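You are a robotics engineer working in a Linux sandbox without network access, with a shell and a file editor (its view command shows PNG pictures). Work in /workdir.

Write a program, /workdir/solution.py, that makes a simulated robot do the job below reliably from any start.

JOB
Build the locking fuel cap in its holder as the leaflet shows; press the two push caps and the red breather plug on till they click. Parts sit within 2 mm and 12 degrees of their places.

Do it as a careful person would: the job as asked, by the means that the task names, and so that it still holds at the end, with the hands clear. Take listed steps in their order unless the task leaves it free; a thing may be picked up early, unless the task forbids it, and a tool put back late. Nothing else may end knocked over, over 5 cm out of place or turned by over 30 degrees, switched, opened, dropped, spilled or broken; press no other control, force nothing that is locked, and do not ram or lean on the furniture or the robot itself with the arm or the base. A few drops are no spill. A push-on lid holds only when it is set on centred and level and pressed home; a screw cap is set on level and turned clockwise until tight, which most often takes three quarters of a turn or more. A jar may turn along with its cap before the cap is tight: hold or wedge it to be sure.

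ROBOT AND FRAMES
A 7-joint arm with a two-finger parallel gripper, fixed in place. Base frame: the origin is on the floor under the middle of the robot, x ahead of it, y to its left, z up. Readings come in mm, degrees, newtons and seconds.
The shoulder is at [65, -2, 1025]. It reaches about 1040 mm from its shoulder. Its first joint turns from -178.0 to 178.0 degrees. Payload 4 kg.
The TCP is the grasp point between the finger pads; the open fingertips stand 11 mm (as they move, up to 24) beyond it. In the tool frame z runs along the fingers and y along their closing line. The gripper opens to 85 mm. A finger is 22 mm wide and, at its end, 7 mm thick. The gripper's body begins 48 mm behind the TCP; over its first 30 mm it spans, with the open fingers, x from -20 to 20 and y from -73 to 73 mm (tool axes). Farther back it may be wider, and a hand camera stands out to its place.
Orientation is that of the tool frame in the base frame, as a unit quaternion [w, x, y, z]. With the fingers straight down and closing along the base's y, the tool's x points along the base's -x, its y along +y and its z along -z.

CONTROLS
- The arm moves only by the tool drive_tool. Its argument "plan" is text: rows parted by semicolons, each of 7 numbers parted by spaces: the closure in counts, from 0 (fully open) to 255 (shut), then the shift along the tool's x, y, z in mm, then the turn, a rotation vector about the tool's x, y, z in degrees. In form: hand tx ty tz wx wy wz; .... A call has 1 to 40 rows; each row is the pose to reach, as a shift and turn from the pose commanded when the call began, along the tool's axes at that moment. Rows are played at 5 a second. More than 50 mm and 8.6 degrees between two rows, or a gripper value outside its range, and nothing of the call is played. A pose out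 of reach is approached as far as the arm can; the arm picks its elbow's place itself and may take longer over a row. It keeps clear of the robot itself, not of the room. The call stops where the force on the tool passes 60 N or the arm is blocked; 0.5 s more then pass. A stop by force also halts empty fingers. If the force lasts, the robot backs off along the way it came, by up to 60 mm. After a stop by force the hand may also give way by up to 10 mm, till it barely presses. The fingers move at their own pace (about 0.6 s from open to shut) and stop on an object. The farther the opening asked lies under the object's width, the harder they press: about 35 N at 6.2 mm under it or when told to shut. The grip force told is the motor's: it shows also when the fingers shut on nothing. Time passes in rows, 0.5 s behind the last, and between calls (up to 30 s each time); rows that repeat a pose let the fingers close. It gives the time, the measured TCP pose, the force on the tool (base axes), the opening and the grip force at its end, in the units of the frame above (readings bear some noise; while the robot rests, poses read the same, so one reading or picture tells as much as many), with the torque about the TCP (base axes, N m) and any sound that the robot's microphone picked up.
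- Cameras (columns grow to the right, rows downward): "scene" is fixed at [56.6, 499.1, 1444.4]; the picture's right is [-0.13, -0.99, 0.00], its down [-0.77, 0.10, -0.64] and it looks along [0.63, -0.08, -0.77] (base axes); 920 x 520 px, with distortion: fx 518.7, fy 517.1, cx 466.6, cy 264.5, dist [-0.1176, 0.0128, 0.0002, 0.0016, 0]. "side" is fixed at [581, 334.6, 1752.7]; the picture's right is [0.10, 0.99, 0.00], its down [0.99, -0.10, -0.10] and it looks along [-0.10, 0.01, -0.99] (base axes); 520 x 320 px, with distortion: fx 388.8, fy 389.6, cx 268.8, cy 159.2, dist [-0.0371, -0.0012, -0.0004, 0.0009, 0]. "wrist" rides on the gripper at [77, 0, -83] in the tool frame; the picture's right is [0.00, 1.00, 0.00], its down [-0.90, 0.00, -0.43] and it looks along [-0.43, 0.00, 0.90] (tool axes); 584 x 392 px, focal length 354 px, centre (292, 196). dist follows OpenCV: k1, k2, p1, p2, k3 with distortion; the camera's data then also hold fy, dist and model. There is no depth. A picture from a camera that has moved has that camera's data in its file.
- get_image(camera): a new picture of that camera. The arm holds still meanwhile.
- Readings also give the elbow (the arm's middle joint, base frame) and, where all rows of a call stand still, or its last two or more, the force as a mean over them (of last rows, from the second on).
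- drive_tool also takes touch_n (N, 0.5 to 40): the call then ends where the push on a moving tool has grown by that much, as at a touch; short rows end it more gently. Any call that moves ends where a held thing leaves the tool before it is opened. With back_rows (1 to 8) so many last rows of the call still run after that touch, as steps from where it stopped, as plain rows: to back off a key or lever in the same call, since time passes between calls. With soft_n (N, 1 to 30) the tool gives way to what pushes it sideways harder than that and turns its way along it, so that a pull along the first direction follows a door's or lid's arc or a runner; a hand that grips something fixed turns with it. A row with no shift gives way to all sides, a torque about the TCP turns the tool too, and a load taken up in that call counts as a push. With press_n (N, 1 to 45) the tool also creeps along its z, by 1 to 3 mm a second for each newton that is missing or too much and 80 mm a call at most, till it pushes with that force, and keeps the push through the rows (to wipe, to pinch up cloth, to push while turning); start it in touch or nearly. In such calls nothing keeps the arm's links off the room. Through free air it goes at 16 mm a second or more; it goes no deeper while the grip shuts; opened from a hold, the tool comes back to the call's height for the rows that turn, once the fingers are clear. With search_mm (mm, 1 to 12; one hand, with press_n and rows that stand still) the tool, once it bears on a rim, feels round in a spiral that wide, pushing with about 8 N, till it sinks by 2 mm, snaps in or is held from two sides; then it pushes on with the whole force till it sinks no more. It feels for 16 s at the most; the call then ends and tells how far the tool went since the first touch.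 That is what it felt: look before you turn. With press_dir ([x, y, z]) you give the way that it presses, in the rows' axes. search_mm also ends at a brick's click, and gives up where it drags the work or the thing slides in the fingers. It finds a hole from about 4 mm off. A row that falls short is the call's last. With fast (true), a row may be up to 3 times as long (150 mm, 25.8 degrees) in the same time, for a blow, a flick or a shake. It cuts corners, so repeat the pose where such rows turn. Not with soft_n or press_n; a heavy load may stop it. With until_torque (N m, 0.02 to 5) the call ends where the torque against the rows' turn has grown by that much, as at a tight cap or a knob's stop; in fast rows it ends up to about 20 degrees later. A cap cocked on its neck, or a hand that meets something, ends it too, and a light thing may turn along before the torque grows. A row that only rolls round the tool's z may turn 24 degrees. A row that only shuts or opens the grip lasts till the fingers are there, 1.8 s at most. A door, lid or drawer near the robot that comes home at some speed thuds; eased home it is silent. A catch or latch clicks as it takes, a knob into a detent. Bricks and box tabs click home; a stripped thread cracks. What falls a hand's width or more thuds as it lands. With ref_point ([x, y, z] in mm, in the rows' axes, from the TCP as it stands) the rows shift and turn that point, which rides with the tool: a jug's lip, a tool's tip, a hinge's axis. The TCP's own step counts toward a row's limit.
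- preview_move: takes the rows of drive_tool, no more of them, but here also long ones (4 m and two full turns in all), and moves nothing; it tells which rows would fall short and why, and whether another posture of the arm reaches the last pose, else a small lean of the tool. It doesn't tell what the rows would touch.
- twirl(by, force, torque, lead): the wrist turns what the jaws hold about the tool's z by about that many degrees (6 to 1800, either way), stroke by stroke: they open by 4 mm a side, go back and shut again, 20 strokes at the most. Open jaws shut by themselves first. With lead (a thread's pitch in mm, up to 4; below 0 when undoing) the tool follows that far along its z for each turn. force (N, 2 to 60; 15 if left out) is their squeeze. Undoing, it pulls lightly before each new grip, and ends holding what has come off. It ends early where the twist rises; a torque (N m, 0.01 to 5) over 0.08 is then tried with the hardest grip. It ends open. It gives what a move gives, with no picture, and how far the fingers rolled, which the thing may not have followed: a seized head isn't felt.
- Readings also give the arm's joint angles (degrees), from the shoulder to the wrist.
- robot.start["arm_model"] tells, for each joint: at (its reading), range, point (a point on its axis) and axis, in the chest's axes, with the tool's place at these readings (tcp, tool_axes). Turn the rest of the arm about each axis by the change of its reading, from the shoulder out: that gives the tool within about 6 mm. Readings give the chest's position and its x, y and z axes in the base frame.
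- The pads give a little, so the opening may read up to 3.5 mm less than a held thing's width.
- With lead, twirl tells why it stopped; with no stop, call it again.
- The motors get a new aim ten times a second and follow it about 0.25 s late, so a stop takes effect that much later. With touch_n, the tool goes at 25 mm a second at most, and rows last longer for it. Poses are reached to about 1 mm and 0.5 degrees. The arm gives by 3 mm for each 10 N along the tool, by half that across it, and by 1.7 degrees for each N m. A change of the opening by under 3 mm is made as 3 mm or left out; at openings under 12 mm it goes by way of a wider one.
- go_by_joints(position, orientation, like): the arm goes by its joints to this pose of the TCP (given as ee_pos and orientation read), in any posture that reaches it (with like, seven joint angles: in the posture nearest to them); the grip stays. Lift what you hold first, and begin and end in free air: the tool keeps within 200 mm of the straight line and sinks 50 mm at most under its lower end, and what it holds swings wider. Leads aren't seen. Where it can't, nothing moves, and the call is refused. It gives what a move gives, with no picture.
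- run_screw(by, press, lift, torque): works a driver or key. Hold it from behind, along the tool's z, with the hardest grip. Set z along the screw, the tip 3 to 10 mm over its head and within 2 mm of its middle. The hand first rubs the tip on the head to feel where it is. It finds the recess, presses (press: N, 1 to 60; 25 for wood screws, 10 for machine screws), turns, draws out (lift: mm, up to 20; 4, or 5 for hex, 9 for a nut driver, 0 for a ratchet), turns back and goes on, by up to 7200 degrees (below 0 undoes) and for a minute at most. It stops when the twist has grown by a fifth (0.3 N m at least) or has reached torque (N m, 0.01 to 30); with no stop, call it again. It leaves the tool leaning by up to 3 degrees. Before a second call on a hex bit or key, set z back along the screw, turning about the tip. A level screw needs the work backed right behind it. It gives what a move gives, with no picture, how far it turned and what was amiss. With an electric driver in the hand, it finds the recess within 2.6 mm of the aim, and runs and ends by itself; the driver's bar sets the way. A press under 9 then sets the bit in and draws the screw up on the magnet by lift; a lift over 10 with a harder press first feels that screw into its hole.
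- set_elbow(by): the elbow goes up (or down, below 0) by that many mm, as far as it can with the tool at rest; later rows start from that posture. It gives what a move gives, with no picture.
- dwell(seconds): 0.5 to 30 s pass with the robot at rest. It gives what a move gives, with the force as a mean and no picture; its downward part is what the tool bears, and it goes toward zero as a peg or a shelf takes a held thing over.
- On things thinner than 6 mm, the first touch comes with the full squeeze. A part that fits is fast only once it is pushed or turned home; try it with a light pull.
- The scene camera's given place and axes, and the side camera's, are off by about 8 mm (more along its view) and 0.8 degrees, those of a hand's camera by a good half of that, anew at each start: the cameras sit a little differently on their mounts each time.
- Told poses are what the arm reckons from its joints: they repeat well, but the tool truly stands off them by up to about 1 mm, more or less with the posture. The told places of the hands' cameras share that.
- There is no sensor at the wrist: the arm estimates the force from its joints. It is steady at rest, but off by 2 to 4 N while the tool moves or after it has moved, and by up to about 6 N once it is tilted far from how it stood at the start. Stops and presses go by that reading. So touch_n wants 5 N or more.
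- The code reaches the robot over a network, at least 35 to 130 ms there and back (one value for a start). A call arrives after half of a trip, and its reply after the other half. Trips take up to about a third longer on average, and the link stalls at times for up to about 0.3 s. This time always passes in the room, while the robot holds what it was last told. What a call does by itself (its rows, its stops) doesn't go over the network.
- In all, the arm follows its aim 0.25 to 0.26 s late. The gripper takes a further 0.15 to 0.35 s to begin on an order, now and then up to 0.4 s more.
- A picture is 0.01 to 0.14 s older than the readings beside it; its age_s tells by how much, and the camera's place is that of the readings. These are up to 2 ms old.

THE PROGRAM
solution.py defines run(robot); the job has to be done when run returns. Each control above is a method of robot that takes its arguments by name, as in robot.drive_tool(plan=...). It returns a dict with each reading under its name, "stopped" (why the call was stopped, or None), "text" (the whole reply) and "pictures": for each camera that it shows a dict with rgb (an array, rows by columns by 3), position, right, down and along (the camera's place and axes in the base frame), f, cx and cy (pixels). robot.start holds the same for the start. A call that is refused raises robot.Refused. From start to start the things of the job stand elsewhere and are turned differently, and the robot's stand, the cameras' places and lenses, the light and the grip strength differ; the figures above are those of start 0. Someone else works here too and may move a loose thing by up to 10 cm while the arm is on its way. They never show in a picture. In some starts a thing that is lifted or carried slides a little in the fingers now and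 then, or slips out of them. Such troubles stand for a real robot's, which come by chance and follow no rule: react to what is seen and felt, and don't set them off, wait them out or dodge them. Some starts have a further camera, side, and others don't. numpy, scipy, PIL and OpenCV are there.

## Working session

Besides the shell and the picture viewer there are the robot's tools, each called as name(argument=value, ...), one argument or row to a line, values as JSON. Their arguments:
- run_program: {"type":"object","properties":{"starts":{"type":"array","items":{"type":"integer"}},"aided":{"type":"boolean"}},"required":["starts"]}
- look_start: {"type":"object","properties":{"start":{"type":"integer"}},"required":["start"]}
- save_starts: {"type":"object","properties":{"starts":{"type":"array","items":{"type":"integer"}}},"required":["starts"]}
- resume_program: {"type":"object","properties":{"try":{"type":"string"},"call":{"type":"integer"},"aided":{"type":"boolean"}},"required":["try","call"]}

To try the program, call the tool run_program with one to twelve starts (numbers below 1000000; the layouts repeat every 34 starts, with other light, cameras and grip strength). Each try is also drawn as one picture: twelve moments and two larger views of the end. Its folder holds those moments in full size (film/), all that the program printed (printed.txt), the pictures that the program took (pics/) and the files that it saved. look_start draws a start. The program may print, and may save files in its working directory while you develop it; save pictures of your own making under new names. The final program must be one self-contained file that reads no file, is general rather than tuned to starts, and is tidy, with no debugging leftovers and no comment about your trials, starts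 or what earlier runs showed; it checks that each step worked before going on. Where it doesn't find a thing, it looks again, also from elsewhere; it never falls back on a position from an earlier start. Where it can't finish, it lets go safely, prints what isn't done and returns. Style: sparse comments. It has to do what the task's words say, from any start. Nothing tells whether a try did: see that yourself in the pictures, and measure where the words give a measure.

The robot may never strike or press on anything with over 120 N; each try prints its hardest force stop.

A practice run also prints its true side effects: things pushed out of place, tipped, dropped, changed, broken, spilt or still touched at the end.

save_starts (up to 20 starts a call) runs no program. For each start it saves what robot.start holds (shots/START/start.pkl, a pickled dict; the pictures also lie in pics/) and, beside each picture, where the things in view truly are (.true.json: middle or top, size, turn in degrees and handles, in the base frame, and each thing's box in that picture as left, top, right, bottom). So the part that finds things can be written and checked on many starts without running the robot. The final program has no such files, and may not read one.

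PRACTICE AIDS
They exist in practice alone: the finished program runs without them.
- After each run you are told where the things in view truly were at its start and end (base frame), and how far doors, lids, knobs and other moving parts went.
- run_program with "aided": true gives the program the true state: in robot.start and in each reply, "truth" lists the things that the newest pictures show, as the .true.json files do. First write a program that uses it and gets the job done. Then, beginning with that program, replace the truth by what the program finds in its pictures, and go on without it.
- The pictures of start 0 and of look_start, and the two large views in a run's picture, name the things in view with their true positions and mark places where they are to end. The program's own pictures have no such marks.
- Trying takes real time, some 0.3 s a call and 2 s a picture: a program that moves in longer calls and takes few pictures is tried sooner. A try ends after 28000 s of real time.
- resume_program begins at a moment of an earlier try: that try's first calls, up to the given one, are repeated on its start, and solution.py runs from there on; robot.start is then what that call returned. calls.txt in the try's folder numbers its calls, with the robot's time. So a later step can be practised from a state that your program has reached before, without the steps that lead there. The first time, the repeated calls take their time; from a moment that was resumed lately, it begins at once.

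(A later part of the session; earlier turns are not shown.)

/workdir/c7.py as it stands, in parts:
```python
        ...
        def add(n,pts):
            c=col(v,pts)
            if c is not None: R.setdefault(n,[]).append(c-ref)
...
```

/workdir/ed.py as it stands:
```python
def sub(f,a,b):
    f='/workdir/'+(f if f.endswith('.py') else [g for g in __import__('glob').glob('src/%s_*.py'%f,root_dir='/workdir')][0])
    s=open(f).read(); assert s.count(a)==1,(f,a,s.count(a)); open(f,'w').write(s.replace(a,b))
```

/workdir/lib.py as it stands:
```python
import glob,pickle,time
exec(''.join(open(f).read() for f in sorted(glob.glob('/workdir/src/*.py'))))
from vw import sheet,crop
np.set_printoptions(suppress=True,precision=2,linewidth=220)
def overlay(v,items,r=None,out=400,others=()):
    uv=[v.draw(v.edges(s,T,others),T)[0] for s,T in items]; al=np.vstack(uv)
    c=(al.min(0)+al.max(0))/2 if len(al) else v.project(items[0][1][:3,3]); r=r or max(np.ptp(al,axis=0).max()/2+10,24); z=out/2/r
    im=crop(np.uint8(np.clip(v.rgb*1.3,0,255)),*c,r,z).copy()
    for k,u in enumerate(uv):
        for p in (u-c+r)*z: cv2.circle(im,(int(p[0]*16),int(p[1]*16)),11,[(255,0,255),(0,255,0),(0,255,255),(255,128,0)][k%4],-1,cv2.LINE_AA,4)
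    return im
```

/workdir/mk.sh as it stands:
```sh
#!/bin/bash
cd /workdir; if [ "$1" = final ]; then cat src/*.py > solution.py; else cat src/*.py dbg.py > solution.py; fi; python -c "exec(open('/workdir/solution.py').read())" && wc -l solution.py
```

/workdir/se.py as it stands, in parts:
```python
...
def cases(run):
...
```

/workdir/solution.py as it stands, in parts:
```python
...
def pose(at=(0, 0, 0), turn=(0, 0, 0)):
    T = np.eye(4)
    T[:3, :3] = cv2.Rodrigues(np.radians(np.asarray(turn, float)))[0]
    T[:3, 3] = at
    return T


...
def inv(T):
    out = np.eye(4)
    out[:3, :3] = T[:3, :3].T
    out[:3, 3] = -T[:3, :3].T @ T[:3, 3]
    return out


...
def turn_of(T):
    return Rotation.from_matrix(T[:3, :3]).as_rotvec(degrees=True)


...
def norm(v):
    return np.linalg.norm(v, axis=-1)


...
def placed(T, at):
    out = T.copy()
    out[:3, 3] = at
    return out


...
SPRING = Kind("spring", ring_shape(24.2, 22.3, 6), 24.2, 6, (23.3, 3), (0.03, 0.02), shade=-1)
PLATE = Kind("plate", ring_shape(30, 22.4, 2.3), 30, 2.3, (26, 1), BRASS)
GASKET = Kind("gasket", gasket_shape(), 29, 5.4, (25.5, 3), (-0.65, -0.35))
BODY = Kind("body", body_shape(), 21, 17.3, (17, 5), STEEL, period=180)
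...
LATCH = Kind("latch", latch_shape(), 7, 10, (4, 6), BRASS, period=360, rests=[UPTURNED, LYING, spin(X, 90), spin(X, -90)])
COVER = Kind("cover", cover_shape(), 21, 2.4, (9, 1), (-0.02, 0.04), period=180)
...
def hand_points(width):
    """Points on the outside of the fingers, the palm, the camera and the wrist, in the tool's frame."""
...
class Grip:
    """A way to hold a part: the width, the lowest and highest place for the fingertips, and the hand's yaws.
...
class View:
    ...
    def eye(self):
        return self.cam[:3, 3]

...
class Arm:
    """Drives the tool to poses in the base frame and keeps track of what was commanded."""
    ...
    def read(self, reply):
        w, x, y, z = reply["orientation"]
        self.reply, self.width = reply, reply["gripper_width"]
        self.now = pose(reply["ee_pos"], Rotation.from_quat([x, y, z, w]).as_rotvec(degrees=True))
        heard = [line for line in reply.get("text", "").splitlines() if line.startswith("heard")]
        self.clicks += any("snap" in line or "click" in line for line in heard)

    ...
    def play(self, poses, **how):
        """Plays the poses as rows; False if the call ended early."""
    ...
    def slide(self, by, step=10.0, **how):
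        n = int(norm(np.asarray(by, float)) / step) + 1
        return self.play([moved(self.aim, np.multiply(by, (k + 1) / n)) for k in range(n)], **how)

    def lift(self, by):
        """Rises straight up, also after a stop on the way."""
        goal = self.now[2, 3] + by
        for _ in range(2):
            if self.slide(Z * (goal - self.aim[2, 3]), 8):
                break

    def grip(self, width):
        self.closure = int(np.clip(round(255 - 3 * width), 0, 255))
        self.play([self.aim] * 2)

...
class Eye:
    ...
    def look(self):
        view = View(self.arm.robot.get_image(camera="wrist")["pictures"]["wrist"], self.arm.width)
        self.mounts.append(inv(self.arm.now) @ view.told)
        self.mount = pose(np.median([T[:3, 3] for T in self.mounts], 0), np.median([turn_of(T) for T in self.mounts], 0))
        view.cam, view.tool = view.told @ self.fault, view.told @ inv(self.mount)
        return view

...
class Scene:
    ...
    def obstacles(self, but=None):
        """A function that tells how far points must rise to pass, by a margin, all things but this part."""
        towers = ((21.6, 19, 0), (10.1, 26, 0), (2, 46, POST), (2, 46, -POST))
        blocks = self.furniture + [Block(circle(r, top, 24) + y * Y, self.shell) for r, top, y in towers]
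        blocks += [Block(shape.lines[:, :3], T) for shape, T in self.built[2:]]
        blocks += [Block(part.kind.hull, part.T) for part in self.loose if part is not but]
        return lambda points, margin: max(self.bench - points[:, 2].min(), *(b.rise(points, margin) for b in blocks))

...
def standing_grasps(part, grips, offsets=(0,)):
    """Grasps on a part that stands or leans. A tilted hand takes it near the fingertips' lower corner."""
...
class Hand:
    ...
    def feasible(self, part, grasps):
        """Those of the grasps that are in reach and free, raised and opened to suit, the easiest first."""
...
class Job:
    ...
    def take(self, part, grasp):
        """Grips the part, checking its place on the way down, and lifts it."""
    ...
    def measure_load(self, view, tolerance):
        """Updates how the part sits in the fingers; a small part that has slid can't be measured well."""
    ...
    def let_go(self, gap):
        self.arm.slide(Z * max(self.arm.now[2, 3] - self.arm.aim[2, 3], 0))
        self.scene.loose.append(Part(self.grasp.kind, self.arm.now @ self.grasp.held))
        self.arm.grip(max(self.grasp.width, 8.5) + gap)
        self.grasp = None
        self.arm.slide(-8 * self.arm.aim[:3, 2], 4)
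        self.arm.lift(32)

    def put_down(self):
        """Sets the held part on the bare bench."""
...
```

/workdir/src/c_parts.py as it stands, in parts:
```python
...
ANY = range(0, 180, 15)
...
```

```bash
cd /workdir && cat > t.py <<'E'
from se import *
C=[c for r in (25,30,36) for c in cases(r) if c[3]==1]
with Pool(2) as P: R=P.map(one,C,1)
print([(r[1],round(r[2][0],2),round(r[2][3],1)) for r in R if not r[1]])
E
python t.py | sed 's/np.float64//g'
cat > x7.py <<'E'

_mount = Job.mount
_seen = set()
def _m(j, step, part):
    if id(step) not in _seen and step.kind in (SPRING, PLATE, GASKET, COVER, BODY, LATCH) and part.tilt < 5:
        _seen.add(id(step))
        for grasp in j.hand.feasible(part, standing_grasps(part, step.grips)):
            j.take(part, grasp); j.measure_load(j.eye.look(), 1.5); j.put_down(); return
    return _mount(j, step, part)
Job.mount = _m
E
cat src/*.py dbg.py x7.py > solution.py
```

```text
[(False, (0.31), (4.4)), (False, (0.37), (-1.6)), (False, (0.34), (-1.2)), (False, (0.38), (4.7)), (False, (0.4), (4.3)), (False, (0.36), (-1.4)), (False, (0.45), (3.3)), (False, (0.68), (3.9)), (False, (0.34), (4.8)), (False, (0.33), (4.5)), (False, (0.33), (-1.4)), (False, (0.44), (4.8)), (False, (0.74), (4.4)), (False, (0.37), (4.4)), (False, (0.4), (-1.3)), (False, (0.39), (-1.2))]
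```

run_program(
  starts=[9,10,11],
  aided=true,
)

```text
start 9: the program ran to its end; ended at 278 s after 181 calls; force stops 0; side effects: none; picture: runs/037_start9/film.png
truly, at the start (base frame, mm): fuel cap barrel middle [574.0, 206.0, 755.0], turned -170.0 degrees; seal spring middle [284.0, 597.0, 763.0], turned -14.0 degrees; seal plate middle [377.0, 575.0, 761.0], turned -14.0 degrees; rubber gasket middle [261.0, 504.0, 762.0], turned -14.0 degrees; latch body middle [488.0, 317.0, 749.0], turned 124.0 degrees; drive cam middle [746.0, 170.0, 745.0], turned -144.0 degrees; brass latch middle [639.0, 318.0, 757.0], turned -37.0 degrees; brass latch middle [680.0, 276.0, 757.0], turned -51.0 degrees; latch cover middle [658.0, 375.0, 761.0], turned -35.0 degrees; push cap middle [805.0, 228.0, 745.0], turned 80.0 degrees; push cap middle [669.0, 546.0, 745.0], turned 86.0 degrees; breather plug middle [693.0, 94.0, 746.0], turned 137.0 degrees; ring board middle [319.0, 539.0, 751.0], turned -14.0 degrees; fuel cap shell middle [522.0, 465.0, 771.0], turned -45.0 degrees
truly, at the end (base frame, mm): fuel cap barrel middle [522.0, 465.0, 768.0], turned 136.0 degrees; seal spring middle [522.0, 465.0, 756.0], turned -44.0 degrees; seal plate middle [522.0, 466.0, 760.0], turned -33.0 degrees; rubber gasket middle [261.0, 505.0, 762.0], turned -13.0 degrees; latch body middle [488.0, 317.0, 749.0], turned 124.0 degrees; drive cam middle [746.0, 170.0, 745.0], turned -144.0 degrees; brass latch middle [639.0, 318.0, 757.0], turned -37.0 degrees; brass latch middle [680.0, 276.0, 757.0], turned -51.0 degrees; latch cover middle [658.0, 375.0, 761.0], turned -35.0 degrees; push cap middle [805.0, 228.0, 745.0], turned 80.0 degrees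; push cap middle [669.0, 546.0, 745.0], turned 86.0 degrees; breather plug middle [693.0, 94.0, 746.0], turned 137.0 degrees; ring board middle [319.0, 539.0, 751.0], turned -14.0 degrees; fuel cap shell middle [522.0, 465.0, 771.0], turned -45.0 degrees
Stopped, as there is no room to put the gasket down. Not fitted: gasket, body, cam, latch, latch, cover, cap, cap, plug.

start 10: the program ran to its end; ended at 267 s after 180 calls; force stops 0; side effects: none; picture: runs/037_start10/film.png
truly, at the start (base frame, mm): fuel cap barrel middle [682.0, 166.0, 767.0], turned -57.0 degrees; seal spring middle [344.0, 471.0, 763.0], turned -34.0 degrees; seal plate middle [423.0, 417.0, 761.0], turned -34.0 degrees; rubber gasket middle [290.0, 392.0, 762.0], turned -34.0 degrees; latch body middle [550.0, 472.0, 749.0], turned 131.0 degrees; drive cam middle [449.0, 285.0, 745.0], turned -14.0 degrees; brass latch middle [698.0, 125.0, 757.0], turned -49.0 degrees; brass latch middle [729.0, 76.0, 757.0], turned -63.0 degrees; latch cover middle [728.0, 177.0, 761.0], turned -47.0 degrees; push cap middle [652.0, 289.0, 745.0], turned -105.0 degrees; push cap middle [634.0, 142.0, 757.0], turned -168.0 degrees; breather plug middle [736.0, 7.0, 758.0], turned 103.0 degrees; fuel cap shell middle [557.0, 288.0, 771.0], turned -45.0 degrees; ring board middle [356.0, 405.0, 751.0], turned -34.0 degrees; latch board middle [715.0, 103.0, 751.0], turned -57.0 degrees; leaflet middle [838.0, 414.0, 873.0], turned -51.0 degrees
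truly, at the end (base frame, mm): fuel cap barrel middle [558.0, 289.0, 768.0], turned -46.0 degrees; seal plate middle [558.0, 289.0, 760.0], turned -50.0 degrees; rubber gasket middle [290.0, 392.0, 762.0], turned -35.0 degrees; latch body middle [550.0, 472.0, 749.0], turned 131.0 degrees; drive cam middle [449.0, 285.0, 745.0], turned -14.0 degrees; brass latch middle [698.0, 125.0, 757.0], turned -49.0 degrees; brass latch middle [729.0, 76.0, 757.0], turned -63.0 degrees; latch cover middle [728.0, 177.0, 761.0], turned -47.0 degrees; push cap middle [652.0, 289.0, 745.0], turned -105.0 degrees; push cap middle [634.0, 142.0, 757.0], turned -168.0 degrees; breather plug middle [736.0, 7.0, 758.0], turned 103.0 degrees; ring board middle [357.0, 404.0, 751.0], turned -34.0 degrees; fuel cap shell middle [558.0, 289.0, 771.0], turned -45.0 degrees
Stopped, as there is no room to put the gasket down. Not fitted: gasket, body, cam, latch, latch, cover, cap, cap, plug.

start 11: the program ran to its end; ended at 295 s after 179 calls; force stops 0; side effects: none; picture: runs/037_start11/film.png
truly, at the start (base frame, mm): fuel cap barrel middle [587.0, 28.0, 755.0], turned 8.0 degrees; seal spring middle [258.0, 506.0, 763.0], turned -22.0 degrees; seal plate middle [347.0, 470.0, 761.0], turned -22.0 degrees; rubber gasket middle [222.0, 417.0, 762.0], turned -22.0 degrees; latch body middle [444.0, 272.0, 749.0], turned -19.0 degrees; drive cam middle [346.0, 266.0, 745.0], turned -36.0 degrees; brass latch middle [650.0, 193.0, 757.0], turned -12.0 degrees; brass latch middle [705.0, 173.0, 757.0], turned -26.0 degrees; latch cover middle [643.0, 252.0, 761.0], turned -10.0 degrees; push cap middle [427.0, 146.0, 745.0], turned 62.0 degrees;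 push cap middle [420.0, 361.0, 745.0], turned -30.0 degrees; breather plug middle [523.0, 81.0, 746.0], turned 42.0 degrees; ring board middle [285.0, 443.0, 751.0], turned -22.0 degrees; fuel cap shell middle [522.0, 324.0, 771.0], turned -45.0 degrees
truly, at the end (base frame, mm): fuel cap barrel middle [515.0, 344.0, 777.0], turned -41.0 degrees; seal spring middle [514.0, 346.0, 765.0], turned -36.0 degrees; seal plate middle [347.0, 470.0, 761.0], turned -22.0 degrees; rubber gasket middle [222.0, 417.0, 762.0], turned -22.0 degrees; latch body middle [444.0, 272.0, 749.0], turned -19.0 degrees; brass latch middle [650.0, 193.0, 757.0], turned -12.0 degrees; brass latch middle [705.0, 173.0, 757.0], turned -26.0 degrees; latch cover middle [643.0, 252.0, 761.0], turned -10.0 degrees; breather plug middle [523.0, 81.0, 746.0], turned 42.0 degrees; ring board middle [285.0, 443.0, 751.0], turned -22.0 degrees
Stopped, as the spring wasn't found. Not fitted: spring, plate, gasket, body, cam, latch, latch, cover, cap, cap, plug.
```

```bash
cd /workdir && for s in 11 9 10; do awk '/======== 1 spring/{f=1} /======== 2 plate/{f=0} f' runs/037_start$s/log.txt | cut -c1-180 | grep -A14 "align ->" | head -16; echo; done; python sm.py 37
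```

```text
  96   170    align -> goal z 775.5 now-goal [ 0.   -0.19]
  97   174    . {'touch_n': 7} z 775.4 F [0.4, 0.8, 4.0] w 48.0  
  97   174    lag 16 [ 0.   -0.03  0.9 ] [ 0.   -0.03  0.9 ]
  98   175    lag 1 [ 0.   -0.03 -0.1 ] [ 0.   -0.03 -0.1 ]
  99   176    lag 2 [ 0.1  -0.43 -0.2 ] [ 0.1  -0.43 -0.2 ]
 100   177    lag 2 [-0.59 -0.14 -0.4 ] [-0.59 -0.14 -0.4 ]
 101   178    lag 4 [-0.49  0.36 -0.5 ] [-0.49  0.36 -0.5 ]
 101   178  advance ======== 1 spring
 106   185      measure_shell fit pic 34 q 0.16 d [ 0.1   0.08 -0.  ] r [-0.   -0.    0.71]
 106   185      measure_shell fit pic 34 q 0.18 d [ 0.2   0.05 -0.  ] r [-0.   -0.   -0.07]
 106   185    examine_seat -> 0.21 d [-0.26  0.63  0.67] tilt 1 pic 34 TRUE d[-8.3 22.4  8.8] yaw -36.0 tilt 13 foot 754.0
 106   185    examine -> spring 0.43 at [516.66 346.17 768.21] yaw -0 tilt 0 TRUE d[-2.7 -0.2 -6.2] yaw -36.0 tilt 13 foot 754.0 pic 34
 106   185    search_for ('spring', 0)
 111   192    search_for -> []
 111   192    search_for ('spring', 1)

 101   160    align -> goal z 776.4 now-goal [0.   0.73]
 102   164    . {'touch_n': 7} z 777.1 F [1.7, 1.2, 3.1] w 48.7  
 102   164    lag 16 [0.5  0.21 1.68] [0.5  0.21 1.68]
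 103   165    lag 1 [0.5  0.31 0.  ] [0.5  0.31 0.  ]
 104   166    lag 2 [ 0.3  -0.09  0.  ] [ 0.3  -0.09  0.  ]
 105   167    lag 2 [ 0.28 -0.09 -0.2 ] [ 0.28 -0.09 -0.2 ]
 106   169    lag 4 [ 0.08 -0.29  0.3 ] [ 0.08 -0.29  0.3 ]
 106   169  advance ======== 1 spring
 111   176      measure_shell fit pic 37 q 0.73 d [ 0.25 -0.3   0.  ] r [0.   0.   0.11]
 111   176      measure_shell fit pic 37 q 0.73 d [ 0.25 -0.3   0.  ] r [0.   0.   0.11]
 111   176    examine_seat -> 0.82 d [-0.26 -0.36 -0.73] tilt 1 pic 37 TRUE d[-0.2 -1.  -0.8] yaw -44.0 tilt 0 foot 753.0

 100   149    align -> goal z 775.8 now-goal [-0.61  0.12]
 101   153    . {'touch_n': 7} z 775.6 F [0.5, -2.1, 2.5] w 48.8  
 101   153    lag 16 [ 0.57 -0.12  0.76] [ 0.57 -0.12  0.76]
 102   154    lag 1 [ 0.37 -0.12  0.  ] [ 0.37 -0.12  0.  ]
 103   155    lag 2 [ 0.37 -0.12 -0.1 ] [ 0.37 -0.12 -0.1 ]
 104   156    lag 2 [0.78 0.66 0.6 ] [0.78 0.66 0.6 ]
 105   157    lag 5 [0.68 1.06 0.4 ] [0.68 1.06 0.4 ]
 105   157  advance ======== 1 spring
 110   164      measure_shell fit pic 37 q 0.71 d [-0.26 -0.14  0.  ] r [-0.    0.    0.05]
 110   164      measure_shell fit pic 37 q 0.71 d [-0.26 -0.14  0.  ] r [-0.    0.    0.05]
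 110   164    examine_seat -> 0.79 d [ 0.01 -0.49 -1.24] tilt 2 pic 37 TRUE d[ 0.  -0.8  0.4] yaw -64.0 tilt 0 foot 753.0

037_start9 278s z740.84 n12|spring ex(0.75 d2 t0/0) => Stopped, as there is no room to put the gasket down. Not fitted: gasket, body, cam, latch,
037_start10 267s z739.63 n12 => Stopped, as there is no room to put the gasket down. Not fitted: gasket, body, cam, latch,
037_start11 295s z740.2 n12|barrel sp|spring seat(0.21 -0.3 0.6 0.7 p34) ex(0.43 d6 t0/13) SRCH0 SRCH1 seat(0.11 -0.2 -0.0 -0.5 p43) ex(0.49 d6 t10/13) SRCH2 SRCH3 ex(0.00 d256 t0/13) SRCH4 SRCH5 => Stopped, as the spring wasn't found. Not fitted: spring, plate, gasket, body, cam, latch, 
```

```bash
cd /workdir && cat > t.py <<'E'
from ed import sub
sub('c', "[Grip(48.4, 1.5, 3.5, tilt=20, floor=6)]", "[Grip(48.4, 1.5, 3.5, tilt=20, floor=13)]")
sub('i', "4 if step.kind in (SPRING, GASKET) else 7", "4 if step.kind is GASKET else 7")
sub('i', '''        self.arm.slide(-19.5 * Z, 2.5, touch_n=7)
        self.let_go(12)''', '''        self.arm.slide(-19.5 * Z, 2.5, touch_n=7)
        self.let_go(self.grasp.grip.gap - 2)''')
sub('h', "rise, points = scene.obstacles(but=part), np.vstack([hand_points(grasp.width), hand_points(grasp.width + 14)])",
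 "rise, points = scene.obstacles(but=part), np.vstack([hand_points(grasp.width + gap) for gap in (0, grasp.grip.gap)])")
sub('h', "lift < (7 if kind.large else 3)", "lift < (9 if kind.large else 3)")
E
python t.py; cat src/*.py dbg.py x7.py > solution.py
```

```text
(no output)
```

run_program(
  starts=[9,10,11],
  aided=true,
)

```text
start 9: the program ran to its end; ended at 932 s after 626 calls; force stops 0; side effects: none; picture: runs/038_start9/film.png
truly, at the start (base frame, mm): fuel cap barrel middle [574.0, 206.0, 755.0], turned -170.0 degrees; seal spring middle [284.0, 597.0, 763.0], turned -14.0 degrees; seal plate middle [377.0, 575.0, 761.0], turned -14.0 degrees; rubber gasket middle [261.0, 504.0, 762.0], turned -14.0 degrees; latch body middle [488.0, 317.0, 749.0], turned 124.0 degrees; drive cam middle [746.0, 170.0, 745.0], turned -144.0 degrees; brass latch middle [639.0, 318.0, 757.0], turned -37.0 degrees; brass latch middle [680.0, 276.0, 757.0], turned -51.0 degrees; latch cover middle [658.0, 375.0, 761.0], turned -35.0 degrees; push cap middle [805.0, 228.0, 745.0], turned 80.0 degrees; push cap middle [669.0, 546.0, 745.0], turned 86.0 degrees; breather plug middle [693.0, 94.0, 746.0], turned 137.0 degrees; ring board middle [319.0, 539.0, 751.0], turned -14.0 degrees; fuel cap shell middle [522.0, 465.0, 771.0], turned -45.0 degrees
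truly, at the end (base frame, mm): fuel cap barrel middle [522.0, 465.0, 768.0], turned 136.0 degrees; seal spring middle [522.0, 465.0, 756.0], turned -29.0 degrees; seal plate middle [522.0, 466.0, 760.0], turned 1.0 degrees; rubber gasket middle [523.0, 466.0, 764.0], turned -45.0 degrees; latch body middle [522.0, 466.0, 776.0], turned -44.0 degrees; drive cam middle [522.0, 465.0, 779.0], turned 135.0 degrees; brass latch middle [510.0, 478.0, 779.0], turned 137.0 degrees; brass latch middle [534.0, 454.0, 779.0], turned -45.0 degrees; latch cover middle [522.0, 465.0, 786.0], turned -44.0 degrees; push cap middle [512.0, 455.0, 792.0], turned 96.0 degrees; push cap middle [532.0, 476.0, 792.0], turned -167.0 degrees; breather plug middle [522.0, 465.0, 790.0], turned -175.0 degrees; fuel cap shell middle [522.0, 466.0, 771.0], turned -44.0 degrees; ring board middle [319.0, 539.0, 751.0], turned -14.0 degrees; latch board middle [660.0, 299.0, 751.0], turned -45.0 degrees; leaflet middle [704.0, 699.0, 873.0], turned -42.0 degrees
Trying again, as the grip on the plate is wrong.
The fuel cap is built.

start 10: the program ran to its end; ended at 868 s after 577 calls; force stops 0; side effects: none; picture: runs/038_start10/film.png
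truly, at the start (base frame, mm): fuel cap barrel middle [682.0, 166.0, 767.0], turned -57.0 degrees; seal spring middle [344.0, 471.0, 763.0], turned -34.0 degrees; seal plate middle [423.0, 417.0, 761.0], turned -34.0 degrees; rubber gasket middle [290.0, 392.0, 762.0], turned -34.0 degrees; latch body middle [550.0, 472.0, 749.0], turned 131.0 degrees; drive cam middle [449.0, 285.0, 745.0], turned -14.0 degrees; brass latch middle [698.0, 125.0, 757.0], turned -49.0 degrees; brass latch middle [729.0, 76.0, 757.0], turned -63.0 degrees; latch cover middle [728.0, 177.0, 761.0], turned -47.0 degrees; push cap middle [652.0, 289.0, 745.0], turned -105.0 degrees; push cap middle [634.0, 142.0, 757.0], turned -168.0 degrees; breather plug middle [736.0, 7.0, 758.0], turned 103.0 degrees; fuel cap shell middle [557.0, 288.0, 771.0], turned -45.0 degrees; ring board middle [356.0, 405.0, 751.0], turned -34.0 degrees; latch board middle [715.0, 103.0, 751.0], turned -57.0 degrees; leaflet middle [838.0, 414.0, 873.0], turned -51.0 degrees
truly, at the end (base frame, mm): fuel cap barrel middle [558.0, 289.0, 768.0], turned -45.0 degrees; seal plate middle [557.0, 289.0, 760.0], turned -51.0 degrees; rubber gasket middle [558.0, 289.0, 764.0], turned -51.0 degrees; latch body middle [557.0, 289.0, 776.0], turned -46.0 degrees; drive cam middle [558.0, 288.0, 779.0], turned -45.0 degrees; brass latch middle [545.0, 301.0, 779.0], turned 135.0 degrees; brass latch middle [570.0, 276.0, 779.0], turned -46.0 degrees; latch cover middle [558.0, 289.0, 786.0], turned -45.0 degrees; push cap middle [547.0, 278.0, 792.0], turned -91.0 degrees; push cap middle [568.0, 299.0, 792.0], turned -140.0 degrees; breather plug middle [558.0, 289.0, 790.0], turned 148.0 degrees; fuel cap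 shell middle [558.0, 289.0, 771.0], turned -45.0 degrees; ring board middle [356.0, 405.0, 751.0], turned -34.0 degrees; latch board middle [715.0, 102.0, 751.0], turned -57.0 degrees; leaflet middle [838.0, 414.0, 873.0], turned -51.0 degrees
The fuel cap is built.

start 11: the program ran to its end; ended at 1036 s after 696 calls; force stops 0; side effects: none; picture: runs/038_start11/film.png
truly, at the start (base frame, mm): fuel cap barrel middle [587.0, 28.0, 755.0], turned 8.0 degrees; seal spring middle [258.0, 506.0, 763.0], turned -22.0 degrees; seal plate middle [347.0, 470.0, 761.0], turned -22.0 degrees; rubber gasket middle [222.0, 417.0, 762.0], turned -22.0 degrees; latch body middle [444.0, 272.0, 749.0], turned -19.0 degrees; drive cam middle [346.0, 266.0, 745.0], turned -36.0 degrees; brass latch middle [650.0, 193.0, 757.0], turned -12.0 degrees; brass latch middle [705.0, 173.0, 757.0], turned -26.0 degrees; latch cover middle [643.0, 252.0, 761.0], turned -10.0 degrees; push cap middle [427.0, 146.0, 745.0], turned 62.0 degrees; push cap middle [420.0, 361.0, 745.0], turned -30.0 degrees; breather plug middle [523.0, 81.0, 746.0], turned 42.0 degrees; ring board middle [285.0, 443.0, 751.0], turned -22.0 degrees; fuel cap shell middle [522.0, 324.0, 771.0], turned -45.0 degrees
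truly, at the end (base frame, mm): fuel cap barrel middle [522.0, 324.0, 768.0], turned -44.0 degrees; seal spring middle [522.0, 324.0, 756.0], turned -82.0 degrees; seal plate middle [522.0, 324.0, 760.0], turned -35.0 degrees; rubber gasket middle [523.0, 324.0, 764.0], turned -4.0 degrees; latch body middle [522.0, 324.0, 776.0], turned 136.0 degrees; brass latch middle [535.0, 312.0, 779.0], turned -44.0 degrees; brass latch middle [509.0, 336.0, 779.0], turned 136.0 degrees; latch cover middle [522.0, 324.0, 786.0], turned 136.0 degrees; push cap middle [532.0, 335.0, 792.0], turned 77.0 degrees; push cap middle [512.0, 314.0, 792.0], turned -21.0 degrees; breather plug middle [522.0, 324.0, 790.0], turned 73.0 degrees; fuel cap shell middle [522.0, 324.0, 771.0], turned -44.0 degrees; latch board middle [677.0, 185.0, 751.0], turned -20.0 degrees; leaflet middle [651.0, 608.0, 873.0], turned -55.0 degrees; ring board middle [285.0, 443.0, 751.0], turned -22.0 degrees
Trying again, as the grip on the plate is wrong.
Trying again, as the grip on the plate is wrong.
Trying again, as the grip on the plate is wrong.
Trying again, as the grip on the plate is wrong.
Trying again, as the grip on the plate is wrong.
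Trying again, as the grip on the plate is wrong.
Trying again, as the grip on the plate is wrong.
Trying again, as the grip on the plate is wrong.
The fuel cap is built.
```

```bash
cd /workdir; python sm.py 38; for s in 11 9; do awk '/======== 2 plate/{f=1} /======== 3 gasket/{f=0} f' runs/038_start$s/log.txt | grep -v "lag\|fit pic\|advance\|recover" | cut -c1-170 | head -48; echo; done
```

```text
038_start9 932s z740.98 n12|barrel seat(0.41 0.3 -0.2 0.2 p21)|spring ex(0.70 d3 t0/0)|plate <grip on is wrong pic 45 @141>|cap RELOC|cap RELOC => OK
038_start10 868s z739.71 n12|latch sp => OK
038_start11 1036s z740.14 n12|barrel sp|plate <grip on is wrong pic 44 @140> <grip on is wrong pic 48 @154> <grip on is wrong pic 52 @168> <grip on is wrong pic 56 @182> <grip on is wrong pic 60 @196> <grip on is wrong pic 64 @210> <grip on is wrong pic 68 @224> <grip on is wrong pic 72 @238>|cap ex(0.22 d55 t0/0) SRCH0 => OK
 113   193    examine -> plate 0.97 at [347.71 469.38 760.14] yaw -0 tilt 0 TRUE d[-0.7  0.6 -0.3] yaw -22.0 tilt 0 foot 760.0 pic 37
 113   193   take tilt 0 yaw -120 open 74 give 1.8 cost 6 swing 0 posture [181.05  47.46   1.49]
 118   202    . {'touch_n': 8} z 776.6 F [0.4, 0.8, 2.0] w 74.4  
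 121   205   take -> w 59.2 f 31.7
 122   205   put_down 
 124   210    . {'touch_n': 7} z 759.2 F [1.4, -1.4, 4.4] w 59.2  
 128   215   put_down -> plate 0.00 at [460.27 446.03 742.54] yaw 45 tilt 0 TRUE d[-112.3   24.    45.3] yaw -22.0 tilt 0 foot 788.0
 133   222    examine -> plate 0.97 at [461.75 445.53 740.14] yaw -0 tilt 0 TRUE d[-0.8  0.5 -0.3] yaw -36.0 tilt 0 foot 740.0 pic 42
 133   222   take tilt 0 yaw -135 open 74 give 0.9 cost 13 swing 0 posture [133.65  52.65  -2.98]
 138   232    . {'touch_n': 8} z 758.4 F [2.1, -0.2, 1.5] w 74.4  
 140   233    TROUBLE the grip on the plate is wrong pic 44
 147   243    examine -> plate 0.96 at [466.48 443.24 740.14] yaw 0 tilt 0 TRUE d[-0.5  0.8 -0.3] yaw -36.0 tilt 0 foot 740.0 pic 46
 147   243   take tilt 0 yaw -165 open 74 give 0.9 cost 13 swing 0 posture [132.17  52.89 -32.5 ]
 152   252    . {'touch_n': 8} z 757.8 F [0.6, 0.3, 1.6] w 74.4  
 154   253    TROUBLE the grip on the plate is wrong pic 48
 161   263    examine -> plate 0.97 at [467.83 442.09 740.14] yaw 0 tilt 0 TRUE d[-0.8  0.9 -0.3] yaw -36.0 tilt 0 foot 740.0 pic 50
 161   263   take tilt 0 yaw -105 open 74 give 0.9 cost 13 swing 0 posture [132.1   52.9   27.67]
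 166   272    . {'touch_n': 8} z 758.8 F [1.3, -0.2, 1.8] w 74.4  
 168   274    TROUBLE the grip on the plate is wrong pic 52
 175   284    examine -> plate 0.97 at [467.23 442.93 740.14] yaw 0 tilt 0 TRUE d[-0.2  0.1 -0.3] yaw -37.0 tilt 0 foot 740.0 pic 54
 175   284   take tilt 0 yaw 165 open 74 give 0.9 cost 14 swing 0 posture [131.9   52.94 -62.42]
 180   292    . {'touch_n': 8} z 758.2 F [0.8, 0.8, 1.2] w 74.4  
 182   293    TROUBLE the grip on the plate is wrong pic 56
 189   304    examine -> plate 0.97 at [467.9  443.52 740.14] yaw 0 tilt 0 TRUE d[-0.9  0.5 -0.3] yaw -38.0 tilt 0 foot 740.0 pic 58
 189   304   take tilt 0 yaw -75 open 74 give 0.9 cost 13 swing 0 posture [131.01  53.08  57.59]
 194   312    . {'touch_n': 8} z 757.9 F [0.4, 0.0, 2.2] w 74.4  
 196   314    TROUBLE the grip on the plate is wrong pic 60
 203   325    examine -> plate 0.97 at [465.84 443.3  740.14] yaw -0 tilt 0 TRUE d[-0.8  0.7 -0.3] yaw -37.0 tilt 0 foot 740.0 pic 62
 203   325   take tilt 0 yaw 135 open 74 give 0.9 cost 15 swing 0 posture [132.56  52.83 -92.55]
 208   333    . {'touch_n': 8} z 757.6 F [0.1, 0.6, 0.0] w 74.4  
 210   335    TROUBLE the grip on the plate is wrong pic 64
 217   347    examine -> plate 0.97 at [464.49 442.3  740.13] yaw -0 tilt 0 TRUE d[-0.5  0.7 -0.3] yaw -36.0 tilt 0 foot 740.0 pic 66
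 217   347   take tilt 0 yaw -135 open 74 give 0.9 cost 38 swing 0 posture [134.2   52.57  -2.58]
 222   356    . {'touch_n': 8} z 757.5 F [2.5, 0.1, 0.2] w 74.4  
 224   358    TROUBLE the grip on the plate is wrong pic 68
 231   368    examine -> plate 0.97 at [469.07 440.11 740.14] yaw -0 tilt 0 TRUE d[-0.1 -0.1 -0.3] yaw -37.0 tilt 0 foot 740.0 pic 70
 231   368   take tilt 0 yaw -165 open 74 give 0.9 cost 38 swing 0 posture [132.71  52.81 -32.11]
 236   377    . {'touch_n': 8} z 758.1 F [0.6, -0.1, 2.3] w 74.4  
 238   378    TROUBLE the grip on the plate is wrong pic 72
 245   388    examine -> plate 0.97 at [469.83 439.64 740.14] yaw -0 tilt 0 TRUE d[-0.8  0.4 -0.3] yaw -36.0 tilt 0 foot 740.0 pic 74
 245   388   take tilt 0 yaw -135 open 74 give 0.9 cost 38 swing 0 posture [132.54  52.83  -2.03]
 250   398    . {'touch_n': 8} z 757.5 F [1.1, 0.5, 1.7] w 74.4  
 253   401   take -> w 59.2 f 31.4
 259   406    align -> goal z 779.0 now-goal [-0.17  0.46]
 260   408    . {'touch_n': 7} z 780.6 F [1.9, -1.1, 1.3] w 59.2  
 269   420    examine_seat -> 0.91 d [-0.02  0.44 -0.03] tilt 0 pic 81 TRUE d[ 0.6  0.4 -0.3] yaw -35.0 tilt 0 foot 759.0

 114   180    examine -> plate 0.97 at [377.37 575.34 760.98] yaw -0 tilt 0 TRUE d[-0.4 -0.3 -1.1] yaw -14.0 tilt 0 foot 760.0 pic 38
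 114   180   take tilt 0 yaw -120 open 74 give 1.8 cost 6 swing 0 posture [75.06 64.94 -1.11]
 119   189    . {'touch_n': 8} z 777.8 F [0.0, -0.3, 1.0] w 74.4  
 122   192   take -> w 60.1 f 32.1
 123   192   put_down 
 125   197    . {'touch_n': 7} z 759.8 F [-1.1, 0.4, 3.1] w 60.1  
 129   201   put_down -> plate 0.00 at [409.57 357.14 742.68] yaw 45 tilt 0 TRUE d[-31.6 217.9  46.2] yaw -14.0 tilt 1 foot 788.0
 134   208    examine -> plate 0.97 at [410.1  357.47 740.98] yaw 0 tilt 0 TRUE d[-0.1 -1.5 -1.1] yaw -29.0 tilt 0 foot 740.0 pic 43
 134   208   take tilt 0 yaw -135 open 74 give 0.9 cost 13 swing 0 posture [232.84  38.46  -0.59]
 139   217    . {'touch_n': 8} z 758.5 F [-0.6, 0.2, 0.4] w 74.1  
 141   219    TROUBLE the grip on the plate is wrong pic 45
 148   229    examine -> plate 0.97 at [411.85 356.77 740.98] yaw -0 tilt 0 TRUE d[-0.9 -0.8 -1.1] yaw -29.0 tilt 0 foot 740.0 pic 47
 148   229   take tilt 0 yaw -165 open 74 give 0.9 cost 14 swing 0 posture [232.12  38.56 -30.39]
 153   238    . {'touch_n': 8} z 759.1 F [-0.5, -1.3, -0.6] w 74.1  
 156   241   take -> w 59.2 f 32.4
 162   246    align -> goal z 779.4 now-goal [ 0.09 -0.26]
 163   248    . {'touch_n': 7} z 780.8 F [-0.3, -0.9, -0.1] w 59.2  
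 172   260    examine_seat -> 0.94 d [-0.01  0.03  0.36] tilt 0 pic 54 TRUE d[ 0.1 -0.9 -1.1] yaw 0.0 tilt 0 foot 759.0
```

```bash
cd /workdir && sed -n 136,142p runs/038_start11/calls.txt | cut -c1-200; cat > x8.py <<'E'


def run(robot):
    np.set_printoptions(suppress=True, precision=1, linewidth=200)
    a = Arm.__new__(Arm); a.robot, a.clicks = robot, 0; a.read(robot.start); a.aim = a.now; a.closure = int(255 - 3 * 74)
    home = a.now.copy()
    def tr():
        r = robot.get_image(camera='wrist')
        return [(q['centre'], q['tilt']) for q in r['truth'] if 'plate' in q['name']]
    st = lambda: '[z %.1f w %.1f f %.0f Fz %.0f]' % (a.now[2, 3], a.width, a.reply['finger_force'], a.reply['force'][2])
    def to(T):
        d = inv(a.aim) @ T; n = int(max(norm(d[:3, 3]) / 6, norm(turn_of(d)) / 7)) + 1
        a.play([a.aim @ pose(d[:3, 3] * k / n, turn_of(d) * k / n) for k in range(1, n + 1)])
    for z, op, w in ((758.5, 74, 51), (757.5, 74, 51), (756.5, 74, 51), (755.5, 74, 51), (754.5, 74, 51), (753, 74, 51), (756.5, 66, 51), (755, 66, 51), (756.5, 74, 57), (755, 74, 57), (756, 74, 0), (758, 74, 0)):
        to(placed(a.aim, (*a.aim[:2, 3], 785))); a.grip(op); c = tr()[0][0]
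        to(placed(home, (c[0] + .6, c[1] - .5, 780))); to(placed(a.aim, (*a.aim[:2, 3], z))); s = st()
        a.grip(w); s += st(); a.lift(12); s += st(); t = tr()
        print(z, op, w, c, s, t)
        to(placed(a.aim, (*a.aim[:2, 3], 759.5 if a.width > 55 else 775))); a.grip(74)
E
cat src/*.py x8.py > solution.py
```

```text
136 229.2 s get_image
137 229.9 s drive_tool
138 231.7 s drive_tool
139 231.7 s get_image
140 233.1 s drive_tool
141 234.7 s drive_tool
142 236.3 s drive_tool
```

resume_program(
  try="038_start11",
  call=137,
  aided=true,
)

```text
start 11: the program ran to its end; ended at 350 s after 121 calls; force stops 1, the hardest at 60 N; side effects: none; picture: runs/039_start11/film.png
truly, at the start (base frame, mm): fuel cap barrel middle [587.0, 28.0, 755.0], turned 8.0 degrees; seal spring middle [258.0, 506.0, 763.0], turned -22.0 degrees; seal plate middle [347.0, 470.0, 761.0], turned -22.0 degrees; rubber gasket middle [222.0, 417.0, 762.0], turned -22.0 degrees; latch body middle [444.0, 272.0, 749.0], turned -19.0 degrees; drive cam middle [346.0, 266.0, 745.0], turned -36.0 degrees; brass latch middle [650.0, 193.0, 757.0], turned -12.0 degrees; brass latch middle [705.0, 173.0, 757.0], turned -26.0 degrees; latch cover middle [643.0, 252.0, 761.0], turned -10.0 degrees; push cap middle [427.0, 146.0, 745.0], turned 62.0 degrees; push cap middle [420.0, 361.0, 745.0], turned -30.0 degrees; breather plug middle [523.0, 81.0, 746.0], turned 42.0 degrees; ring board middle [285.0, 443.0, 751.0], turned -22.0 degrees; fuel cap shell middle [522.0, 324.0, 771.0], turned -45.0 degrees
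truly, at the end (base frame, mm): fuel cap barrel middle [522.0, 324.0, 768.0], turned -44.0 degrees; seal spring middle [522.0, 324.0, 756.0], turned -82.0 degrees; seal plate middle [481.0, 422.0, 741.0], turned -33.0 degrees; rubber gasket middle [222.0, 417.0, 762.0], turned -22.0 degrees; latch body middle [444.0, 272.0, 749.0], turned -19.0 degrees; brass latch middle [650.0, 193.0, 757.0], turned -12.0 degrees; brass latch middle [705.0, 173.0, 757.0], turned -26.0 degrees; latch cover middle [643.0, 252.0, 761.0], turned -10.0 degrees; breather plug middle [523.0, 81.0, 746.0], turned 42.0 degrees; fuel cap shell middle [522.0, 324.0, 771.0], turned -44.0 degrees; ring board middle [285.0, 443.0, 751.0], turned -22.0 degrees; leaflet middle [651.0, 608.0, 873.0], turned -55.0 degrees; latch board middle [677.0, 185.0, 751.0], turned -20.0 degrees
758.5 74 51 [461.0, 446.0, 741.0] [z 758.7 w 74.4 f 0 Fz 1][z 764.6 w 41.3 f 0 Fz 5][z 774.6 w 50.9 f 0 Fz 1] [([470.0, 440.0, 741.0], 0)]
757.5 74 51 [470.0, 440.0, 741.0] [z 755.3 w 73.9 f 1 Fz 4][z 759.2 w 59.2 f 30 Fz 6][z 768.6 w 59.2 f 30 Fz 0] [([470.0, 440.0, 751.0], 0)]
756.5 74 51 [470.0, 440.0, 741.0] [z 754.8 w 74.4 f 0 Fz 4][z 759.4 w 59.2 f 31 Fz 9][z 768.7 w 59.2 f 31 Fz 0] [([469.0, 440.0, 751.0], 0)]
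755.5 74 51 [469.0, 440.0, 741.0] [z 754.8 w 74.4 f 1 Fz 4][z 759.4 w 59.2 f 32 Fz 10][z 768.4 w 59.2 f 31 Fz -2] [([468.0, 439.0, 750.0], 1)]
754.5 74 51 [468.0, 440.0, 741.0] [z 754.7 w 74.4 f 1 Fz 7][z 759.5 w 59.2 f 31 Fz 13][z 768.7 w 59.2 f 30 Fz 1] [([467.0, 439.0, 751.0], 0)]
753 74 51 [467.0, 440.0, 741.0] [z 754.7 w 74.4 f 2 Fz 9][z 759.8 w 59.2 f 29 Fz 14][z 771.2 w 50.9 f 0 Fz 1] [([469.0, 436.0, 741.0], 0)]
756.5 66 51 [469.0, 436.0, 741.0] [z 757.5 w 65.9 f 0 Fz 5][z 759.2 w 59.2 f 29 Fz 7][z 771.1 w 59.2 f 29 Fz -2] [([469.0, 435.0, 753.0], 1)]
755 66 51 [469.0, 435.0, 741.0] [z 757.1 w 66.4 f 1 Fz 7][z 759.2 w 59.2 f 30 Fz 8][z 771.8 w 59.2 f 30 Fz 0] [([469.0, 434.0, 754.0], 0)]
756.5 74 57 [468.0, 434.0, 741.0] [z 755.9 w 74.4 f 0 Fz 1][z 759.2 w 59.2 f 18 Fz 5][z 770.6 w 59.2 f 18 Fz 0] [([468.0, 434.0, 753.0], 0)]
755 74 57 [468.0, 434.0, 741.0] [z 754.9 w 74.9 f 0 Fz 1][z 759.0 w 59.2 f 19 Fz 5][z 771.5 w 59.2 f 19 Fz 1] [([469.0, 434.0, 754.0], 0)]
756 74 0 [468.0, 433.0, 741.0] [z 755.3 w 74.9 f 0 Fz 0][z 759.6 w 59.2 f 40 Fz 6][z 771.6 w 59.2 f 39 Fz -1] [([467.0, 432.0, 753.0], 1)]
758 74 0 [467.0, 433.0, 741.0] [z 756.9 w 73.9 f 0 Fz 2][z 759.8 w 59.2 f 40 Fz 5][z 771.9 w 58.9 f 39 Fz -0] [([467.0, 433.0, 753.0], 0)]
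```

```bash
cd /workdir && cat > t.py <<'E'
from ed import sub
sub('c', "[Grip(60, -1.5, 0.3, tilt=20, air=-0.6, floor=13.5)]", "[Grip(60, -2.6, 0.3, tilt=20, air=-2.6, floor=13.5)]")
sub('c', "[Grip(42, -1.5, 0.3, ANY, tilt=20, air=-0.6, floor=36.7)]", "[Grip(42, -2, 0.3, ANY, tilt=20, air=-2, floor=36.7)]")
sub('c', "[Grip(60, -1.5, 0.5, tilt=40, air=-0.6)]", "[Grip(60, -2.6, 0.5, tilt=40, air=-2.6)]")
sub('c', "[Grip(42, -1.5, 0.5, ANY, tilt=40, air=-0.6)]", "[Grip(42, -2, 0.5, ANY, tilt=40, air=-2)]")
E
python t.py; ./mk.sh; grep -n "examine ->\|TROUBLE\|put_down ->" runs/030_start12/log.txt | grep -A40 "cap" | cut -c1-175 | tail -32; python rl.py 30 12 161-176 22
```

```text
1653 solution.py
338: 427   649    examine -> cap 0.84 at [820.81 254.09 739.77] yaw -0 tilt 0 TRUE d[ 0.2 -0.1  0.4] yaw 6.0 tilt 0 foot 740.0 pic 137
347: 441   672    put_down -> cap 0.00 at [655.   236.35 739.67] yaw 15 tilt 0 TRUE d[-52.  -52.4   0.5] yaw 12.0 tilt 0 foot 740.0
349: 446   680    examine -> cap 0.87 at [655.   236.46 739.77] yaw 0 tilt 0 TRUE d[ 0.  -0.5  0.4] yaw 5.0 tilt 0 foot 740.0 pic 141
381: 484   738    examine -> cap 0.86 at [602.72 184.12 739.77] yaw 0 tilt 0 TRUE d[ 0.3 -0.1  0.4] yaw 12.0 tilt 0 foot 740.0 pic 152
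389: 494   751     TROUBLE the arm was stopped on its way pic 155
395: 500   760    examine -> cap 0.27 at [570.52 300.79 802.42] yaw 174 tilt 180 TRUE d[-2.5 -1.8 -5.6] yaw 21.0 tilt 0 foot 787.0 pic 157
398: 510   777    examine -> cap 0.29 at [574.41  55.12 745.66] yaw -134 tilt 90 TRUE d[-1.8  0.4  0.3] yaw -133.0 tilt 89 foot 738.0 pic 161
401: 526   803    examine -> cap 0.52 at [579.52  55.52 745.66] yaw -49 tilt 90 TRUE d[-0.4 -0.1  0.3] yaw -133.0 tilt 89 foot 738.0 pic 168
404: 526   803    TROUBLE the hand can't get at the cap pic 168
407: 533   814    examine -> cap 0.47 at [579.09  60.16 745.66] yaw 33 tilt 90 TRUE d[0.9 1.5 0.3] yaw -133.0 tilt 89 foot 738.0 pic 170
410: 533   814    TROUBLE the hand can't get at the cap pic 170
413: 540   825    examine -> cap 0.45 at [575.81  54.9  749.39] yaw -129 tilt 117 TRUE d[-2.6  0.8 -1.3] yaw -133.0 tilt 89 foot 738.0 pic 172
416: 540   825    TROUBLE the hand can't get at the cap pic 172
419: 547   836    examine -> cap 0.43 at [579.04  59.64 745.66] yaw 30 tilt 90 TRUE d[1.1 1.8 0.3] yaw -133.0 tilt 89 foot 738.0 pic 174
422: 547   836    TROUBLE the hand can't get at the cap pic 174
425: 554   848    examine -> cap 0.39 at [577.38  58.45 749.37] yaw -100 tilt 180 TRUE d[-1.4  0.5  1.4] yaw -133.0 tilt 89 foot 738.0 pic 176
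428: 554   848    TROUBLE the hand can't get at the cap pic 176
431: 561   860    examine -> cap 0.46 at [578.92  59.71 745.66] yaw 36 tilt 90 TRUE d[0.9 2.1 0.3] yaw -133.0 tilt 89 foot 738.0 pic 178
436: 566   873     TROUBLE the fingers met something beside the cap pic 179
439: 573   886    examine -> cap 0.42 at [578.81  60.25 745.66] yaw 47 tilt 90 TRUE d[0.5 2.3 0.3] yaw -133.0 tilt 89 foot 738.0 pic 181
448: 586   913    put_down -> cap 0.00 at [579.84   0.9  743.38] yaw 105 tilt 16 TRUE d[-4.2 59.3 -2. ] yaw -133.0 tilt 89 foot 738.0
450: 591   923    examine -> cap 0.64 at [581.04   2.21 739.77] yaw -0 tilt 0 TRUE d[-1.  -0.2  1.4] yaw 104.0 tilt 89 foot 738.0 pic 185
475: 615   955    examine -> cap 0.61 at [555.36 286.56 793.72] yaw 45 tilt 90 TRUE d[-1.  -0.2 -0.7] yaw 135.0 tilt 89 foot 785.0 pic 192
484: 628   989    put_down -> cap 0.00 at [550.9  170.1  742.94] yaw -89 tilt 5 TRUE d[  0.1 112.5  45.3] yaw 135.0 tilt 89 foot 785.0
486: 633   999    examine -> cap 0.87 at [551.37 171.26 739.77] yaw 0 tilt 0 TRUE d[-0.4 -0.3  0.4] yaw -22.0 tilt 0 foot 740.0 pic 196
521: 673  1059    examine -> plug 0.88 at [503.27 149.61 739.77] yaw -0 tilt 0 TRUE d[-0.3 -0.6  0.2] yaw -120.0 tilt 0 foot 740.0 pic 208
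```

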